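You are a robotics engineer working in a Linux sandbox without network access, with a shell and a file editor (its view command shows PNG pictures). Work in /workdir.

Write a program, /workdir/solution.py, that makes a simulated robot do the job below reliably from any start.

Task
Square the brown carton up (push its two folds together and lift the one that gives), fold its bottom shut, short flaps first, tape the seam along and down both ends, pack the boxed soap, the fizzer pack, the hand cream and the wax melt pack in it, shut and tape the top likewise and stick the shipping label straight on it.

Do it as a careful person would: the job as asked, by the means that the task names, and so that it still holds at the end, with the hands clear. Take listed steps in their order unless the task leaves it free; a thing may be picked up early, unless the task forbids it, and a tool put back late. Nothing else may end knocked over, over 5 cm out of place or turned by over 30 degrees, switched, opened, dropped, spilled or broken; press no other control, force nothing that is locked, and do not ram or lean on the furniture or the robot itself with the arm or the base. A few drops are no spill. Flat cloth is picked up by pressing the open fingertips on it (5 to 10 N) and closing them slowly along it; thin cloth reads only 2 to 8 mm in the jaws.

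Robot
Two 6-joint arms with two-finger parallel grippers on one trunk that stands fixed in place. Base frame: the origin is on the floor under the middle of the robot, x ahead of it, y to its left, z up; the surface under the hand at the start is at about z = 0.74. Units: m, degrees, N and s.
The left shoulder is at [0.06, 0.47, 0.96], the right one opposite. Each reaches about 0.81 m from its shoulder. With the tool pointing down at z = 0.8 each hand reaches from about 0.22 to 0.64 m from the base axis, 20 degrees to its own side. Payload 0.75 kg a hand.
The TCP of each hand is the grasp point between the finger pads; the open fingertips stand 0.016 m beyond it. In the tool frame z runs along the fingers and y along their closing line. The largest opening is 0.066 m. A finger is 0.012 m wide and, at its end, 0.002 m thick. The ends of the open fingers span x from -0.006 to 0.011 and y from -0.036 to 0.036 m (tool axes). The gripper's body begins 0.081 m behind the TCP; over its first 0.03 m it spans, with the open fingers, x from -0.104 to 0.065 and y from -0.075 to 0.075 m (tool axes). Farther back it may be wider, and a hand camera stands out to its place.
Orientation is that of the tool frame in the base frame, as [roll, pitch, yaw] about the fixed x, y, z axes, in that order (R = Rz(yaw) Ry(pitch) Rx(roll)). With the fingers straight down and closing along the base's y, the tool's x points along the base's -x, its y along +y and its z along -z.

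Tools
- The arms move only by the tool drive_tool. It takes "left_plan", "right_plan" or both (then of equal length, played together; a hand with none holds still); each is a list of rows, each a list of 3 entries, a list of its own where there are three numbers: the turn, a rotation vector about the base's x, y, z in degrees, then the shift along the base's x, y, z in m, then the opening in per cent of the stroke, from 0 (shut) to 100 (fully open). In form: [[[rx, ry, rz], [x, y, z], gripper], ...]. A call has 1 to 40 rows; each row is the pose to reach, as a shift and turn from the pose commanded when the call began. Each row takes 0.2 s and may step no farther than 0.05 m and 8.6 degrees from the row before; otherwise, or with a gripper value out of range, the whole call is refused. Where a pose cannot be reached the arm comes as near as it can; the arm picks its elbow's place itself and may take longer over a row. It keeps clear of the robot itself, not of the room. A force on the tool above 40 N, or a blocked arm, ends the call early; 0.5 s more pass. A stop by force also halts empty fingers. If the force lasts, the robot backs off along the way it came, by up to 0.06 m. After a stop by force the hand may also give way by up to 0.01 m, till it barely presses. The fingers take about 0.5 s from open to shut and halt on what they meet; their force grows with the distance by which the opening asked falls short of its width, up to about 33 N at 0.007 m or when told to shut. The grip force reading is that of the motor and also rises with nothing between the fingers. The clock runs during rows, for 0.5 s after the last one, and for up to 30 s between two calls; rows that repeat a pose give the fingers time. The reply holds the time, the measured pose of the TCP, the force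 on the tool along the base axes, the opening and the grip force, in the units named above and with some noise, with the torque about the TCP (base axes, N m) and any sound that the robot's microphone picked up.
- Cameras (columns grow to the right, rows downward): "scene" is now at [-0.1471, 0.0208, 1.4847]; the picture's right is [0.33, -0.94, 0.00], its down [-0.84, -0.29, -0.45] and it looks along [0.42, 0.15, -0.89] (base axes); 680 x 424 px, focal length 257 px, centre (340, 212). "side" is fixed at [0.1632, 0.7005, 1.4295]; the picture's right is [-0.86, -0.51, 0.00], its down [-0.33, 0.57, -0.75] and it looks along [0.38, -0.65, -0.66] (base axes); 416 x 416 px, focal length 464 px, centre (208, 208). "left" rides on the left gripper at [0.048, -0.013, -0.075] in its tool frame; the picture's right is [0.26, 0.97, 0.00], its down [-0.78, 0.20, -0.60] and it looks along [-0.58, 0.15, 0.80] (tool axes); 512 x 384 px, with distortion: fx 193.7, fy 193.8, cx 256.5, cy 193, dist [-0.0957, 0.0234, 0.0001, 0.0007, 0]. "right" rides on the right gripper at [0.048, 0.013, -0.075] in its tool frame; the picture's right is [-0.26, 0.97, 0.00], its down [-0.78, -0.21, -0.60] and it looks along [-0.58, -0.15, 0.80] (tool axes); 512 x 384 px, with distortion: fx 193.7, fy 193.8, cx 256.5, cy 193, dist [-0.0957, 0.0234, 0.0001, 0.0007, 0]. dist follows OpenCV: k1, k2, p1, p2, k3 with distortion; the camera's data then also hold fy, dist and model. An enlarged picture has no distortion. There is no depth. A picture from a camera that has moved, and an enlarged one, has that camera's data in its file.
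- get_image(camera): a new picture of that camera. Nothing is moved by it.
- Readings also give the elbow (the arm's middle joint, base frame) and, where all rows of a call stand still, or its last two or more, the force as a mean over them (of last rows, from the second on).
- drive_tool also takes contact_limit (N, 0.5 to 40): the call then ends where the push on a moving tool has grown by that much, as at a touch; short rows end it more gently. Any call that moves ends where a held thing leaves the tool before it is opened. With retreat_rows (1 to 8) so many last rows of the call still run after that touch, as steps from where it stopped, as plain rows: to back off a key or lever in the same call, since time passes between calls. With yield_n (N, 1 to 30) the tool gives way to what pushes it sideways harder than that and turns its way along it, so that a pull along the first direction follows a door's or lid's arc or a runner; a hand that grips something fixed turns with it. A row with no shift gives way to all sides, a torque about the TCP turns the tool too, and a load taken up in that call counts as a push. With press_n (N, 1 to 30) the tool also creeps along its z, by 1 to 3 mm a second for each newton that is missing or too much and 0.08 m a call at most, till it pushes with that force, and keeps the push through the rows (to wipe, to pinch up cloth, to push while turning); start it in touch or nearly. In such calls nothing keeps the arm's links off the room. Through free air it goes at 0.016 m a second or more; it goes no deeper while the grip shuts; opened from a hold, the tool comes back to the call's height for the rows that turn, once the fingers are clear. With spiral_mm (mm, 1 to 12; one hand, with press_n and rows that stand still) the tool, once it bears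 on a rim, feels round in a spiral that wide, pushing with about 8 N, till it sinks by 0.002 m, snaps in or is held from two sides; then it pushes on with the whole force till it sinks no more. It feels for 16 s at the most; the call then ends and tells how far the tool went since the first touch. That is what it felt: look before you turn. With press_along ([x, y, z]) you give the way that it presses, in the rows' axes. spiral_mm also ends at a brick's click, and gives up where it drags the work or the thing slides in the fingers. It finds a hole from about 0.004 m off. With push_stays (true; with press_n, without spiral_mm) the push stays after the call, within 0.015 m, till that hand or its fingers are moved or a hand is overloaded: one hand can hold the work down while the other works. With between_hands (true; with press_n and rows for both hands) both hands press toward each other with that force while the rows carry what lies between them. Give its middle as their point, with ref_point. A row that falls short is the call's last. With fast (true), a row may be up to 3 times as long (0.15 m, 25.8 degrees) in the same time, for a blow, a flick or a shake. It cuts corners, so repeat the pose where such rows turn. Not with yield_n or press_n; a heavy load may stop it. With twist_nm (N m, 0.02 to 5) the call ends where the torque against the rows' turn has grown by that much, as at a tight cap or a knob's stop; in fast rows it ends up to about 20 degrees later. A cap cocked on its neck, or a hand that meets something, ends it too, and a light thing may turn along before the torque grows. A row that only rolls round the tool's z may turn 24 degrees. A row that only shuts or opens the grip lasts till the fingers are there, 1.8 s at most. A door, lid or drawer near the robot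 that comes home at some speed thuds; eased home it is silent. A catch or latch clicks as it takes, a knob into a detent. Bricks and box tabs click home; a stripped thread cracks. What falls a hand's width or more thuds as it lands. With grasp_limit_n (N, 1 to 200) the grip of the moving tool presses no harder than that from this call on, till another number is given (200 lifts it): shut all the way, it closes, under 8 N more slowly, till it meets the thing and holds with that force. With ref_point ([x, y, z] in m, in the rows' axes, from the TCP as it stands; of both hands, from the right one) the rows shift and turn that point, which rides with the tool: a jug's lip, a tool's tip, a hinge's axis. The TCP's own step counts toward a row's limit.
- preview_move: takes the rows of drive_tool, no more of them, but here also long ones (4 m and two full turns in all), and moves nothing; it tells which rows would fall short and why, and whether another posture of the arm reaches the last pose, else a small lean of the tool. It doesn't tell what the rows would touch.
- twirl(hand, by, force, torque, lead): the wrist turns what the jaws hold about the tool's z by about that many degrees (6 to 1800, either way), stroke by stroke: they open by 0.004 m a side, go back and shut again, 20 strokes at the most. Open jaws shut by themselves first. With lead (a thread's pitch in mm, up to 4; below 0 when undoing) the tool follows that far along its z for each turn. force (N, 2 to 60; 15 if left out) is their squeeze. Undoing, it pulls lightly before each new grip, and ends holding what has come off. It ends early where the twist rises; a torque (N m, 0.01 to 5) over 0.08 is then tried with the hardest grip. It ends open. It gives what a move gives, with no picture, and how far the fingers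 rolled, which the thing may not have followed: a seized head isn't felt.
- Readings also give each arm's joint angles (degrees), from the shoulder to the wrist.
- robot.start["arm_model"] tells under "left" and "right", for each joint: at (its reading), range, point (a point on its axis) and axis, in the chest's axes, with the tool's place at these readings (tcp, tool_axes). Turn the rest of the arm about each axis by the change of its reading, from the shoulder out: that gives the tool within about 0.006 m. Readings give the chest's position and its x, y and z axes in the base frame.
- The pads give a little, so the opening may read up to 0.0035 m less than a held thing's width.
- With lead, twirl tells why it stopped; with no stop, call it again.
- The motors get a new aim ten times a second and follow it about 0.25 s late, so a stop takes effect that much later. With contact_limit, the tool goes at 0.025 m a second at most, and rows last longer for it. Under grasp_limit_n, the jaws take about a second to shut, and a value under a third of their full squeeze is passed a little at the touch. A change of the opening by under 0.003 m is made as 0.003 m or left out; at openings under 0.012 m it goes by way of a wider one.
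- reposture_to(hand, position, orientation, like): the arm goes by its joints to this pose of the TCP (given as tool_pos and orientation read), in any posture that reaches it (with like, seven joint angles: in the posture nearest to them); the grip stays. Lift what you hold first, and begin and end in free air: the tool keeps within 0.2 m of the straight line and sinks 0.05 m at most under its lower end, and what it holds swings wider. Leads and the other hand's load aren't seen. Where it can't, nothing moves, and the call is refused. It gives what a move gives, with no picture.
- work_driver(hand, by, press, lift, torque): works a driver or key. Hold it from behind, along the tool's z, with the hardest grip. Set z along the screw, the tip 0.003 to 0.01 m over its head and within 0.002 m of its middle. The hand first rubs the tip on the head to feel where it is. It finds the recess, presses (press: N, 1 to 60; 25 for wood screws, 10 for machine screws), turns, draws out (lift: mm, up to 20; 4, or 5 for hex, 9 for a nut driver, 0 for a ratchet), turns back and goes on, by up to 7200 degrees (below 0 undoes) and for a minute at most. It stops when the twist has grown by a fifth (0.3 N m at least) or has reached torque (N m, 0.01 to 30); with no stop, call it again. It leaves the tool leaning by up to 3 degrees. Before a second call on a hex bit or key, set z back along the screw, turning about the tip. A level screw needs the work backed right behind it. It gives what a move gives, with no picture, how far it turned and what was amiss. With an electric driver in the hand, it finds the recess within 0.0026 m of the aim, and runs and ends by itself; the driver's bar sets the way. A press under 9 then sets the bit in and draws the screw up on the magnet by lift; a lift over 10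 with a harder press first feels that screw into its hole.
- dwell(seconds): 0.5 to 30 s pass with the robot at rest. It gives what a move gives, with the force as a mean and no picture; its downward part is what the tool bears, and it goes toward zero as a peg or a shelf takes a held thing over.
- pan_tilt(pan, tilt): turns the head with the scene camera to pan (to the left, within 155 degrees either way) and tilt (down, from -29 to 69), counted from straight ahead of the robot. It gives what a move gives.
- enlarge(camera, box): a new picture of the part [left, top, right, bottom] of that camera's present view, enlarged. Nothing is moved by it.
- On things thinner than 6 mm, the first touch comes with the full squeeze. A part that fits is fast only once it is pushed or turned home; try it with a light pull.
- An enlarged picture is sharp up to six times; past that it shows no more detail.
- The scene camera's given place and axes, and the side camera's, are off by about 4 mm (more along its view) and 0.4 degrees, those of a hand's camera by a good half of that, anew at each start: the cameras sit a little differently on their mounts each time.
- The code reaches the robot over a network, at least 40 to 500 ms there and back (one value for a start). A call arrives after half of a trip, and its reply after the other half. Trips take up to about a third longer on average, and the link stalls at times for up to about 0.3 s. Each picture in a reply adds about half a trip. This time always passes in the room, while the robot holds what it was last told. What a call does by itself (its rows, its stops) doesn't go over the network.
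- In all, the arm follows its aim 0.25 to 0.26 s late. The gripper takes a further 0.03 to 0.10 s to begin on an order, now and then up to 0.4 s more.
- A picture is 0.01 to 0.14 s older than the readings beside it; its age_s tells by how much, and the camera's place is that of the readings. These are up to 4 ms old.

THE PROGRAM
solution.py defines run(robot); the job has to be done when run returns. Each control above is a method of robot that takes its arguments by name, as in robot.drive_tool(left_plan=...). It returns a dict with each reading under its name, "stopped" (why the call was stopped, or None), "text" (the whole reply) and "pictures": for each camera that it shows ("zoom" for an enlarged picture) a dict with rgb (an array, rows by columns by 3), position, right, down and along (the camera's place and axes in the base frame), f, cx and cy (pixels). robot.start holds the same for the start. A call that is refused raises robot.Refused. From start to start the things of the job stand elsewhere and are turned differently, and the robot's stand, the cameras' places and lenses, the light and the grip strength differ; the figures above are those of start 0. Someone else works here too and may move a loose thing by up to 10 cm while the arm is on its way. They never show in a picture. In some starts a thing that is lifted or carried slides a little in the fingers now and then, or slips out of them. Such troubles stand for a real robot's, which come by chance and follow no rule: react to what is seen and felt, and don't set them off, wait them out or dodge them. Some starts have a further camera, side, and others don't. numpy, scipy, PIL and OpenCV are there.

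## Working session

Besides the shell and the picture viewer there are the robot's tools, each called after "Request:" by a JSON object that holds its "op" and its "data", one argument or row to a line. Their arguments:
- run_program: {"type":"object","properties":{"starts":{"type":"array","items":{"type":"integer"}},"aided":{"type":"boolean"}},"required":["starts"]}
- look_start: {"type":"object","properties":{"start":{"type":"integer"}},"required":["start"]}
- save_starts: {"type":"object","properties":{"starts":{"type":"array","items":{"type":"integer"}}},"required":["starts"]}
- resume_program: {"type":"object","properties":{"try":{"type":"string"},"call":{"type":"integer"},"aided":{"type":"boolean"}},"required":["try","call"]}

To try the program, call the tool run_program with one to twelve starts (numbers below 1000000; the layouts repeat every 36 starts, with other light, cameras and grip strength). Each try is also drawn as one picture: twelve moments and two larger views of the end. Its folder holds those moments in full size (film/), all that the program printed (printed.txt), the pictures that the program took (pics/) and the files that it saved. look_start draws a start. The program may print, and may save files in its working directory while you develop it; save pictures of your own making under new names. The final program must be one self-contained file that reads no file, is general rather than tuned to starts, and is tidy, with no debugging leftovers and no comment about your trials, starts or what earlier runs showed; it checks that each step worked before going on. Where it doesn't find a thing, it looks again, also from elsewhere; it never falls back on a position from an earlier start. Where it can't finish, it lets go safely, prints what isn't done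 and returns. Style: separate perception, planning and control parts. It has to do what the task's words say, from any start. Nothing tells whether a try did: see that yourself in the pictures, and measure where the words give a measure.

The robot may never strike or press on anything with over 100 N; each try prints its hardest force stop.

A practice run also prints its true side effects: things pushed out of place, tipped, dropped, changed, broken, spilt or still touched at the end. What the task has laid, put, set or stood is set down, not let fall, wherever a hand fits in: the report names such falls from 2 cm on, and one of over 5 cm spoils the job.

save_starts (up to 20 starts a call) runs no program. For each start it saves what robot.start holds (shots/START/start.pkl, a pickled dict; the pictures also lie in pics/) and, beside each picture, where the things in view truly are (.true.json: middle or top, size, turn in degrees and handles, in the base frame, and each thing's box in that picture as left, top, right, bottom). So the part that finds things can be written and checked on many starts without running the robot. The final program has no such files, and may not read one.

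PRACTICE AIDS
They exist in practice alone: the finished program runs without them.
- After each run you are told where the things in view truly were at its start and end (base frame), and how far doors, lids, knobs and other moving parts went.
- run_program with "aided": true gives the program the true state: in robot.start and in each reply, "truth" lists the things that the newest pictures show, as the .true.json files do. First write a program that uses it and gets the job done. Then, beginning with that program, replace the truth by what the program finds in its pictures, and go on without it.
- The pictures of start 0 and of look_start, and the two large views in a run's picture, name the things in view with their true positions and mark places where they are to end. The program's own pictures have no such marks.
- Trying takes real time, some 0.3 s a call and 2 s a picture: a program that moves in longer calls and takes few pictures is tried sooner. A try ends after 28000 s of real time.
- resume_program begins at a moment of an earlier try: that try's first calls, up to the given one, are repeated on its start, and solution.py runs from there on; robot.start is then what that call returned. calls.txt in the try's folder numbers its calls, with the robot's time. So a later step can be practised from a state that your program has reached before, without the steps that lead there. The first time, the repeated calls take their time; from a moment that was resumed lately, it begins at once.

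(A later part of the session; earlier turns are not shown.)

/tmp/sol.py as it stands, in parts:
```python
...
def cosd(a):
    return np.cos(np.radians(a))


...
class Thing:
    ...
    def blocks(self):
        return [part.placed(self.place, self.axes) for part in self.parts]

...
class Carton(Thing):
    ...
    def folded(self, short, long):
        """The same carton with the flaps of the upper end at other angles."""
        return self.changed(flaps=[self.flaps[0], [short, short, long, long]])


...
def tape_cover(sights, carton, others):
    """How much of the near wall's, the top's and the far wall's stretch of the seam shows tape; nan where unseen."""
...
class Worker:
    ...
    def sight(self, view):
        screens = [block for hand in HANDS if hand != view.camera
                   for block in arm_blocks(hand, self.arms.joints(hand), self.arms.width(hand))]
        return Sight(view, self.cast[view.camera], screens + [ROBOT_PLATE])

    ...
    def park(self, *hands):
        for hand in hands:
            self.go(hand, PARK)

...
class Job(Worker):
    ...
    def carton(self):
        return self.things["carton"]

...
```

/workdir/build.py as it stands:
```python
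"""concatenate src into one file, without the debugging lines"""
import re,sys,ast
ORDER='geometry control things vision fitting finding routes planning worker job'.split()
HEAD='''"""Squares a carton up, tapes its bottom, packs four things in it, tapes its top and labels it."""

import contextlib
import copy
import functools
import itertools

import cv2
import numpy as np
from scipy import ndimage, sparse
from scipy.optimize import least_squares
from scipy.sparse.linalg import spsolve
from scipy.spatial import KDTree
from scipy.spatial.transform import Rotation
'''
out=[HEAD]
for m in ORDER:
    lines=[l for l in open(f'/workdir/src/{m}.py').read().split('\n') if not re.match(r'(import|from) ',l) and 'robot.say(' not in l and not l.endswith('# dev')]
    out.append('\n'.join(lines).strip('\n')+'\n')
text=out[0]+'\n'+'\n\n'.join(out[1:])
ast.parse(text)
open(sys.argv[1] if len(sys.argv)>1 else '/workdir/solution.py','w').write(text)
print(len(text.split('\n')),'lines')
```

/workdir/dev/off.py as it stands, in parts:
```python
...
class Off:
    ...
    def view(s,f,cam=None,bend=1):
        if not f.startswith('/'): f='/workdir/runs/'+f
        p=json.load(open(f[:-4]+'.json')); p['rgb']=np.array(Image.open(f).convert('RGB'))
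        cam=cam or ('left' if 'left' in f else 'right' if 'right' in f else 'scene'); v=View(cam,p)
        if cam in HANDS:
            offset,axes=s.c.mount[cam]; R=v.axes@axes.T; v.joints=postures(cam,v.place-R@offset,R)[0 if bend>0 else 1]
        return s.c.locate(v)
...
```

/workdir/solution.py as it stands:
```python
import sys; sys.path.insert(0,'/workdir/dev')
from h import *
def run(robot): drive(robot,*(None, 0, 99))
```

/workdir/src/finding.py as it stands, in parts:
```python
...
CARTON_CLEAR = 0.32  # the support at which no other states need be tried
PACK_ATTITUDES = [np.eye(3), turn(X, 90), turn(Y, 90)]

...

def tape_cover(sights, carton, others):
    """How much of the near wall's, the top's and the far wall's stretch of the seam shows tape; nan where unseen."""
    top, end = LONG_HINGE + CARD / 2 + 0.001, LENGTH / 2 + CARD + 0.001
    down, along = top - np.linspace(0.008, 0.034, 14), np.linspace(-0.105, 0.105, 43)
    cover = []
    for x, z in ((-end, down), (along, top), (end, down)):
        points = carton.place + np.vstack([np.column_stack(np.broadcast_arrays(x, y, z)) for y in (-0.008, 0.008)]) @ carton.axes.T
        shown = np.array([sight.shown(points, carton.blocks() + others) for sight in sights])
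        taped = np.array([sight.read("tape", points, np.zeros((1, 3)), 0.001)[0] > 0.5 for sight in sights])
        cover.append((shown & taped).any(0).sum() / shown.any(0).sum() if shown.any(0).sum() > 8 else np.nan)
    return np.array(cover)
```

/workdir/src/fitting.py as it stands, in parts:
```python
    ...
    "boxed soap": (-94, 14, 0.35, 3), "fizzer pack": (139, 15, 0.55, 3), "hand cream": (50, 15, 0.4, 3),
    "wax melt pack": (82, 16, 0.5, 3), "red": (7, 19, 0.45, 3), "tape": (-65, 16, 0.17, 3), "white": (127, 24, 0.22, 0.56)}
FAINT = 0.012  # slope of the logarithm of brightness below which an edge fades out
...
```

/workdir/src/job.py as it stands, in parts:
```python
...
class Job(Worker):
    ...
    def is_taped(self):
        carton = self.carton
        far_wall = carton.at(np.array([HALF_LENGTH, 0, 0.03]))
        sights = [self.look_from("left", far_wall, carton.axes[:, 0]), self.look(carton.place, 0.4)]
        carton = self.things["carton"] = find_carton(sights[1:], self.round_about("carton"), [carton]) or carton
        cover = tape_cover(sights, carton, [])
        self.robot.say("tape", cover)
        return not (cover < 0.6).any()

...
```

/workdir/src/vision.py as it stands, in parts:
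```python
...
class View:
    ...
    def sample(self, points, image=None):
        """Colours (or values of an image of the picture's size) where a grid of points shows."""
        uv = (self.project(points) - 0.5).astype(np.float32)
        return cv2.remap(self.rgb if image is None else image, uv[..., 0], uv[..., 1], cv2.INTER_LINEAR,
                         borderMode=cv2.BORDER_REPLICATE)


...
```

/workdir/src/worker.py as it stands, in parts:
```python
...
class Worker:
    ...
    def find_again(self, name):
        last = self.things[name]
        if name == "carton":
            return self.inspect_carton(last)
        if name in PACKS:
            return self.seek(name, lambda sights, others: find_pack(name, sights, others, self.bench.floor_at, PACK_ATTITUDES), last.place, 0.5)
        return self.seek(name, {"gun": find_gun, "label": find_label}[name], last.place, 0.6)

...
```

```bash
cd /workdir; sed -n '/def sample/,/^$/p' src/vision.py; dev/p <<'E'
betw('finding','def tape_cover(',None,'''def tape_cover(sights, carton):
    """How much of the seam on the near wall, the top and the far wall is more orange than the card beside it; nan where unseen."""
    def orange(sight, points):
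        return sight.view.sample(points[None], (sight.tint * cosd(sight.hue - TAPE_HUE)).astype(np.float32))[0]

    top, end = LONG_HINGE + CARD / 2 + 0.001, LENGTH / 2 + CARD + 0.001
    down, along = top - np.linspace(0.008, 0.034, 14), np.linspace(-0.105, 0.105, 43)
    cover = []
    for x, z in ((-end, down), (along, top), (end, down)):
        seam, beside = (carton.place + np.vstack([np.column_stack(np.broadcast_arrays(x, y, z)) for y in (-aside, aside)]) @ carton.axes.T
                        for aside in (0.008, 0.045))
        shown = np.array([sight.shown(seam, carton.blocks()) & sight.shown(beside, carton.blocks()) for sight in sights])
        taped = np.array([orange(sight, seam) - orange(sight, beside) > 0.13 for sight in sights])
        cover.append((shown & taped).any(0).sum() / shown.any(0).sum() if shown.any(0).sum() > 8 else np.nan)
    return np.array(cover)
''')
sub('finding','PACK_ATTITUDES = [','TAPE_HUE = -65\nPACK_ATTITUDES = [')
sub('fitting',' "tape": (-65, 16, 0.17, 3),','')
sub('job','tape_cover(sights, carton, [])','tape_cover(sights, carton)')
sub('job','return not (cover < 0.6).any()','return not (cover < 0.7).any()')
sub('worker','''        last = self.things[name]
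        if name == "carton":''','''        last = self.things[name]
        self.park(*HANDS)
        if name == "carton":''')
E
dev/p <<'E'
import glob,re
for f in sorted(glob.glob('runs/10[23]_*/dev.log')):
    run=f.split('/')[1]; o=[]
    for l in open(f):
        m=re.match(r'\[(\d+)\] tape (.*)',l)
        if m:
            n=int(m[1]); a,b=sg(run,n-1),sg(run,n); o.append(tape_cover([a,b],b.things['carton']).round(2))
    print(run,*o)
s=sg('103_start22',147) if 0 else None
import os
for run in ('103_start22','103_start20'):
  n=[int(re.match(r'\[(\d+)\]',l)[1]) for l in open(f'runs/{run}/dev.log') if 'seek carton' in l and 'fl[90, 90, 90, 90]' in l][0]
  s=sg(run,n); print('untaped',tape_cover([s],s.things['carton'].folded(90,90)))
E
```

```text
    def sample(self, points, image=None):
        """Colours (or values of an image of the picture's size) where a grid of points shows."""
        uv = (self.project(points) - 0.5).astype(np.float32)
        return cv2.remap(self.rgb if image is None else image, uv[..., 0], uv[..., 1], cv2.INTER_LINEAR,
                         borderMode=cv2.BORDER_REPLICATE)

102_start13 [1. 1. 1.]
102_start15 [1. 1. 1.] [1. 1. 1.]
102_start16 [1. 1. 1.] [1. 1. 1.]
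102_start17 [1.   0.91 1.  ] [1. 1. 1.]
103_start13 [1. 1. 1.] [1. 1. 1.]
103_start18 [1. 1. 1.] [1. 1. 1.]
103_start20 [1. 1. 1.] [1. 1. 1.] [1. 1. 1.]
103_start21 [1. 1. 1.] [1. 1. 1.]
103_start22 [1. 1. 1.] [1. 1. 1.]
103_start42 [1. 1. 1.] [1. 1. 1.]
103_start47 [1. 1. 1.] [1.   1.   0.96]
103_start52 [1. 1. 1.] [1. 1. 1.]
untaped [ 0.  0. nan]
untaped [0.     0.0164    nan]
```

```bash
cd /workdir; python build.py && python dev/names.py | tail -15; head -30 solution.py; grep -n "#" solution.py | grep -v "# ===\|# ----" | cut -c1-190; grep -n "say\|# dev\|open(\|truth\|pickle" solution.py; awk 'length>140' solution.py | wc -l
```

```text
2831 lines
unused local find_carton fit
unused local roll_offset roll
unused local roll_offset ray
unused local tape_cover orange
unused local tape_cover seam
unused local tape_cover beside
unused local dragged way
unused local plan_sliding spot_for
unused local gun_options way
unused local plan_pack_grasp size
unused local margins peel
undefined []
unused ['run']
twice set()
long lines 4
"""Squares a carton up, tapes its bottom, packs four things in it, tapes its top and labels it."""

import contextlib
import copy
import functools
import itertools

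import cv2
import numpy as np
from scipy import ndimage, sparse
from scipy.optimize import least_squares
from scipy.sparse.linalg import spsolve
from scipy.spatial import KDTree
from scipy.spatial.transform import Rotation

# ======================================================================
# Geometry and kinematics
# ======================================================================

X, Y, Z = np.eye(3)
HANDS = ("left", "right")
SIDE = {"left": 1, "right": -1}
JOINT_LOW = np.array([-175.0, -104.0, 2.0, -175.0, -105.0, -175.0])
JOINT_HIGH = np.array([175.0, 70.0, 178.0, 175.0, 126.0, 175.0])
UPPER_ARM = np.array([0.06, 0.0, 0.3])
FOREARM = 0.3
WRIST_TO_TCP = 0.2
REACH = 0.604  # of the wrist from the shoulder


17:# Geometry and kinematics
28:REACH = 0.604  # of the wrist from the shoulder
157:# Control: soft arms with friction
160:DEADBAND = np.array([0.17, 0.62, 0.40, 0.06, 0.10, 0.18])  # degrees a joint trails its command
161:SAG = np.array([0.0, 2.5, 1.2, 0.0, 0.0, 0.0])  # degrees for each metre of the hand's lever
163:GIVE = np.array([0.76, 0.30, 0.25, 0.9, 0.4, 2.7])  # degrees a joint yields to a N m
177:        self.point = {h: np.zeros(3) for h in HANDS}  # where the hand pushes, in tool axes
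179:        self.unsure = set()  # hands whose last command is only guessed
371:# The things of the job
375:LENGTH, WIDTH, HEIGHT, FLAP, CARD = 0.22, 0.15, 0.101, 0.075, 0.0035  # the carton, inside its creases
376:SHORT_HINGE, LONG_HINGE = 0.047, 0.051  # from the middle of the walls
382:ROLLER, ROLLER_RADIUS = np.array([0.104, -0.0613, 0.0]), 0.0125  # from the roll's middle; x runs to the gun's nose
615:# Perception: cameras and their calibration
675:        self.error = {camera: np.zeros(6) for camera in HANDS + ("scene",)}  # shift (m) and turn (degrees)
818:# Perception: fitting the shapes of things to pictures
821:COLOURS = {  # a hue as seen from that of the bench: its direction, the tolerance of that, its least and greatest distance
824:FAINT = 0.012  # slope of the logarithm of brightness below which an edge fades out
1033:# Perception: finding the things of the job
1036:EDGE_SEEN, CARTON_SEEN, THING_SEEN = 0.14, 0.16, 0.55  # the least support for a fit
1037:CARTON_CLEAR = 0.32  # the support at which no other states need be tried
1122:    usual, spread = np.array([[0, 0, 0, -7, 0] + [6.0] * 5, [5, 5, 10, 6, 3] + [10] * 5])  # slide (mm), turn, roll, pitch, bends
1204:# Planning: the poses of the hands for each kind of work
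1205:#
1206:# A waypoint is (position, axes, opening in per cent, push in N); a route is {hand: [waypoints]}.
1209:TIP = np.array([0.0025, 0.0, 0.016])  # the end of the shut fingers, in tool axes
1213:FEELING_GAP = 0.008  # between the fingertips and the flat carton's folds, while they feel for the table
1280:        rise = top + height + WIDTH * sind(flat.shear - 2) * (height > 0.02)  # over a carton that is half open
1443:HOLDING_TWIST = 55  # that takes the right arm out of the left one's way
1455:               "wax melt pack": (0.066, 0.024)}  # along and across the carton
1456:TALLEST, TALLEST_PLACE = "fizzer pack", -0.005  # is drawn there at last, out of the short flap's swing
1513:LABEL_SLIP = 0.03  # the way back that takes the fingers off the label
1544:# Planning: where the work is done, and the ways there
1547:STIFFNESS = 700.0  # N/m of an arm, roughly
1548:ROOM = 0.012  # a margin with which a plan is taken at once
1551:KNOB_REACH = 0.74  # of the right hand, along the table from its shoulder
1552:GUN_SWIVEL = 57.0  # the tilt of the fingers on the tape gun at which its handle lies against the hand
1553:FARTHEST_IN = "wax melt pack"  # whose place takes the longest reach
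1554:WRIST_BEND = {"left": 1, "right": -1}  # for the squeeze
1936:# Control: looking, moving about and moving things
1945:STAYED = 0.012  # the gap between two sightings of a thing that has not been moved
1976:        self.held = dict.fromkeys(HANDS)  # name, and the thing in tool axes
1977:        self.taken = dict.fromkeys(HANDS)  # the thing as it lay, and the waypoint at which it was gripped
2240:# The job, step by step
2243:ATTEMPTS, SLIPS = 4, 8  # failures and slips that a step may have
2253:        self.turning = None  # the carton before and after the turn that it is being given
2714:        if self.set_down("left", way_in[-1]) > 0.007:  # it has come down on its neighbour
4
```

```bash
cd /workdir; cat src/vision.py | sed -n 1,207p
```

```text
from control import *
import cv2
from scipy import sparse
from scipy.sparse.linalg import spsolve
from scipy.spatial import KDTree

# ======================================================================
# Perception: cameras and their calibration
# ======================================================================


class View:
    """A picture with the place, axes (right, down, along) and lens of its camera."""

    def __init__(self, camera, picture):
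        self.camera = camera
        self.rgb = np.asarray(picture["rgb"])
        self.place = np.array(picture["position"], float)
        self.axes = Rotation.from_matrix(np.column_stack([picture[k] for k in ("right", "down", "along")])).as_matrix()
        self.told = self.place, self.axes
        self.joints = None
        self.focal = np.array([picture["f"], picture.get("fy", picture["f"])])
        self.middle = np.array([picture["cx"], picture["cy"]])
        self.dist = np.array(picture.get("dist", np.zeros(5)), float)
        self.size = np.array(self.rgb.shape[1::-1])

    def pixels_of(self, x, y, depth):
        """Column and row of points that are given in the camera's axes."""
        depth = np.maximum(depth, 1e-3)
        x, y = x / depth, y / depth
        if self.dist.any():
            k1, k2, p1, p2, k3 = self.dist.tolist()
            r = np.minimum(x * x + y * y, 9)
            s = 1 + r * (k1 + r * (k2 + r * k3))
            x, y = x * s + 2 * p1 * x * y + p2 * (r + 2 * x * x), y * s + p1 * (r + 2 * y * y) + 2 * p2 * x * y
        return float(self.middle[0]) + float(self.focal[0]) * x, float(self.middle[1]) + float(self.focal[1]) * y

    def project(self, points):
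        return np.stack(self.pixels_of(*np.moveaxis((np.asarray(points, float) - self.place) @ self.axes, -1, 0)), -1)

    def own_rays(self, pixels):
        """Unit rays through pixels, in the camera's axes."""
        flat = ((np.asarray(pixels, float) - self.middle) / self.focal).reshape(-1, 1, 2)
        if self.dist.any():
            flat = cv2.undistortPointsIter(flat, np.eye(3), self.dist, None, None, (cv2.TERM_CRITERIA_COUNT, 20, 0))
        rays = np.column_stack([flat[:, 0], np.ones(len(flat))])
        return (rays / np.linalg.norm(rays, axis=1, keepdims=True)).reshape(np.shape(pixels)[:-1] + (3,))

    def on_plane(self, pixels, point, normal=Z):
        rays = self.own_rays(pixels) @ self.axes.T
        return self.place + rays * ((point - self.place) @ normal / (rays @ normal))[..., None]

    def inside(self, pixels, margin=1):
        return ((pixels > margin) & (pixels < self.size - margin)).all(-1)

    def sample(self, points, image=None):
        """Colours (or values of an image of the picture's size) where a grid of points shows."""
        uv = (self.project(points) - 0.5).astype(np.float32)
        return cv2.remap(self.rgb if image is None else image, uv[..., 0], uv[..., 1], cv2.INTER_LINEAR,
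                         borderMode=cv2.BORDER_REPLICATE)


class Cameras:
    """Takes pictures and puts their cameras where they truly are."""

    def __init__(self, robot, arms):
        self.robot, self.arms = robot, arms
        self.error = {camera: np.zeros(6) for camera in HANDS + ("scene",)}  # shift (m) and turn (degrees)
        self.mount, self.whole = {}, None
        for h in HANDS:
            p, R = arms.read_pose(h)
            view = View(h, robot.start["pictures"][h])
            self.mount[h] = R.T @ (view.place - p), R.T @ view.axes

    def locate(self, view):
        error = self.error[view.camera]
        if view.camera in HANDS:
            p, R = forward(view.camera, view.joints + self.arms.zero[view.camera])
            offset, axes = self.mount[view.camera]
            view.place, view.axes = p + R @ (offset + error[:3]), R @ turn(error[3:]) @ axes
        else:
            view.place, view.axes = view.told[0] + error[:3], turn(error[3:]) @ view.told[1]
        return view

    def take(self, camera, box=None):
        if box is None:
            view = View(camera, self.robot.get_image(camera=camera)["pictures"][camera])
        else:
            view = View(camera, self.robot.enlarge(camera=camera, box=[int(round(b)) for b in box])["pictures"]["zoom"])
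        if camera in HANDS:
            offset, axes = self.mount[camera]
            R = view.axes @ axes.T
            view.joints = nearest_posture(camera, view.place - R @ offset, R, self.arms.read_joints(camera))
        elif box is None:
            self.whole = view
        return self.locate(view)

    def close_up(self, point, width):
        """The scene camera's enlarged picture of a patch that wide round a point."""
        whole = self.locate(self.whole)
        half = min(0.5, whole.focal[0] * width / norm(point - whole.place) / whole.size[0] / 2) * whole.size
        middle = np.clip(whole.project(point), half, whole.size - half)
        return self.take("scene", np.r_[middle - half, middle + half])


def features(view):
    """Rays and descriptors of the picture's distinct spots, leaving out the robot's dark hands."""
    dark = cv2.morphologyEx((view.rgb.max(2) < 70).astype(np.uint8), cv2.MORPH_OPEN, np.ones((7, 7)))
    mask = 1 - cv2.dilate(dark, np.ones((11, 11))) if view.camera in HANDS else None
    grey = cv2.cvtColor(view.rgb, cv2.COLOR_RGB2GRAY)
    spots, marks = cv2.SIFT_create(1200, contrastThreshold=0.02).detectAndCompute(grey, mask)
    if len(spots) < 2:
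        return np.zeros((0, 3)), np.zeros((0, 128))
    return view.own_rays(np.array([s.pt for s in spots]) + 0.25), np.sqrt(marks / marks.sum(1, keepdims=True))


def matches(first, second):
    """Pairs of rays, of two pictures, that show the same spot."""
    if min(len(first[0]), len(second[0])) < 10:
        return []
    distance = np.sqrt(np.maximum(2 - 2 * first[1] @ second[1].T, 0))
    best, two = distance.argmin(1), np.partition(distance, 1, axis=1)
    good = (two[:, 0] < 0.75 * two[:, 1]) & (distance.argmin(0)[best] == np.arange(len(best)))
    a, b = first[0][good], second[0][best[good]]
    if len(a) < 10:
        return []
    _, kept = cv2.findEssentialMat(a[:, :2] / a[:, 2:], b[:, :2] / b[:, 2:], np.eye(3), cv2.RANSAC, 0.999, 0.005)
    if kept is None or kept.sum() < 10:
        return []
    return list(zip(a[kept.ravel() > 0], b[kept.ravel() > 0]))


def tracks(views):
    """Spots seen in three pictures or more: picture, spot and ray of each sighting, and the spots' places."""
    found, parent = [features(view) for view in views], {}

    def root(key):
        while parent.setdefault(key, key) != key:
            key = parent[key]
        return key

    for j, view in enumerate(views):
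        for i in range(j):
            if view.camera in HANDS or views[i].camera in HANDS:
                for a, b in matches(found[i], found[j]):
                    parent[root((i, *a))] = root((j, *b))
    groups = {}
    for key in list(parent):
        groups.setdefault(root(key), []).append(key)
    sightings, places = [], []
    for group in groups.values():
        if len(group) < 3 or len({key[0] for key in group}) < len(group):
            continue
        origins = np.array([views[key[0]].place for key in group])
        rays = np.array([views[key[0]].axes @ key[1:] for key in group])
        across = np.eye(3) - rays[:, :, None] * rays[:, None, :]
        if np.linalg.eigvalsh(across.sum(0))[0] < 0.02:
            continue
        place = np.linalg.solve(across.sum(0), np.einsum("nij,nj->i", across, origins))
        if all(unit(place - o) @ ray > cosd(9) for o, ray in zip(origins, rays)):
            sightings += [(key[0], len(places), *key[1:]) for key in group]
            places.append(place)
    table = np.array(sightings).reshape(-1, 5)
    return table[:, 0].astype(int), table[:, 1].astype(int), table[:, 2:], np.array(places)


def calibrate(cameras, views):
    """Bundle adjustment for the joints' zeros and the cameras' mounts; gives the good sightings of each view."""
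    seen_in, spot, own_rays, places = tracks(views)
    if len(places) < 20:
        return np.zeros(len(views), int)
    first = {"left": 0, "right": 12, "scene": 24}
    spread = np.r_[np.tile([1.0, 1.0, 1.0, 2.5, 2.5, 2.5] + [0.003] * 3 + [0.3] * 3, 2), [0.005] * 3, [0.5] * 3,
                   np.concatenate([np.repeat([0.001, 0.18] if v.camera in HANDS else [2e-5, 0.005], 3) for v in views])]
    values, count, scale = np.zeros(len(spread)), len(spot), np.repeat([1, np.pi / 180], 3)
    for step in range(25):
        for h in HANDS:
            cameras.arms.zero[h], cameras.error[h] = values[first[h]:first[h] + 12].reshape(2, 6).copy()
        cameras.error["scene"] = values[24:30].copy()
        effect = np.zeros((len(views), 6, len(values)))
        for i, view in enumerate(views):
            cameras.locate(view)
            k, own = first[view.camera], 30 + 6 * i
            view.place, view.axes = view.place + values[own:own + 3], turn(values[own + 3:own + 6]) @ view.axes
            effect[i, :, own:own + 6] = np.diag(scale)
            if view.camera in HANDS:
                q = view.joints + cameras.arms.zero[view.camera]
                effect[i, :, k:k + 6] = np.radians(jacobian(view.camera, q, view.place))
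                effect[i, :, k + 6:k + 12] = np.kron(np.eye(2), forward(view.camera, q)[1]) * scale
            else:
                effect[i, :, k:k + 6] = np.diag(scale)
        rays = np.einsum("nij,nj->ni", np.array([v.axes for v in views])[seen_in], own_rays)
        towards = places[spot] - np.array([v.place for v in views])[seen_in]
        far = np.linalg.norm(towards, axis=1, keepdims=True)
        towards /= far
        miss = np.linalg.norm(towards - rays, axis=1)
        weight = 1 / np.hypot(1, miss / max(0.003, 0.05 * 0.7 ** step)) / 0.002
        across = (np.eye(3) - towards[:, :, None] * towards[:, None, :]) / far[:, :, None]
        blocks = np.concatenate([-across, np.cross(np.eye(3), rays[:, None, :]), across], 2) * weight[:, None, None]
        columns = np.hstack([seen_in[:, None] * 6 + np.arange(6), 6 * len(views) + spot[:, None] * 3 + np.arange(3)])
        slope = sparse.csr_matrix((blocks.ravel(), (np.repeat(np.arange(3 * count), 9), np.repeat(columns, 3, 0).ravel())))
        slope = slope @ sparse.block_diag([sparse.csr_matrix(effect.reshape(-1, len(values))), sparse.eye(places.size)])
        prior = np.r_[spread ** -2, np.ones(places.size)]
        pull = slope.T @ ((towards - rays) * weight[:, None]).ravel() + prior * np.r_[values, np.zeros(places.size)]
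        change = spsolve((slope.T @ slope + sparse.diags(prior)).tocsc(), -pull)
        values, places = values + change[:len(values)], places + change[len(values):].reshape(-1, 3)
    return np.bincount(seen_in[miss < 0.006], minlength=len(views))
```

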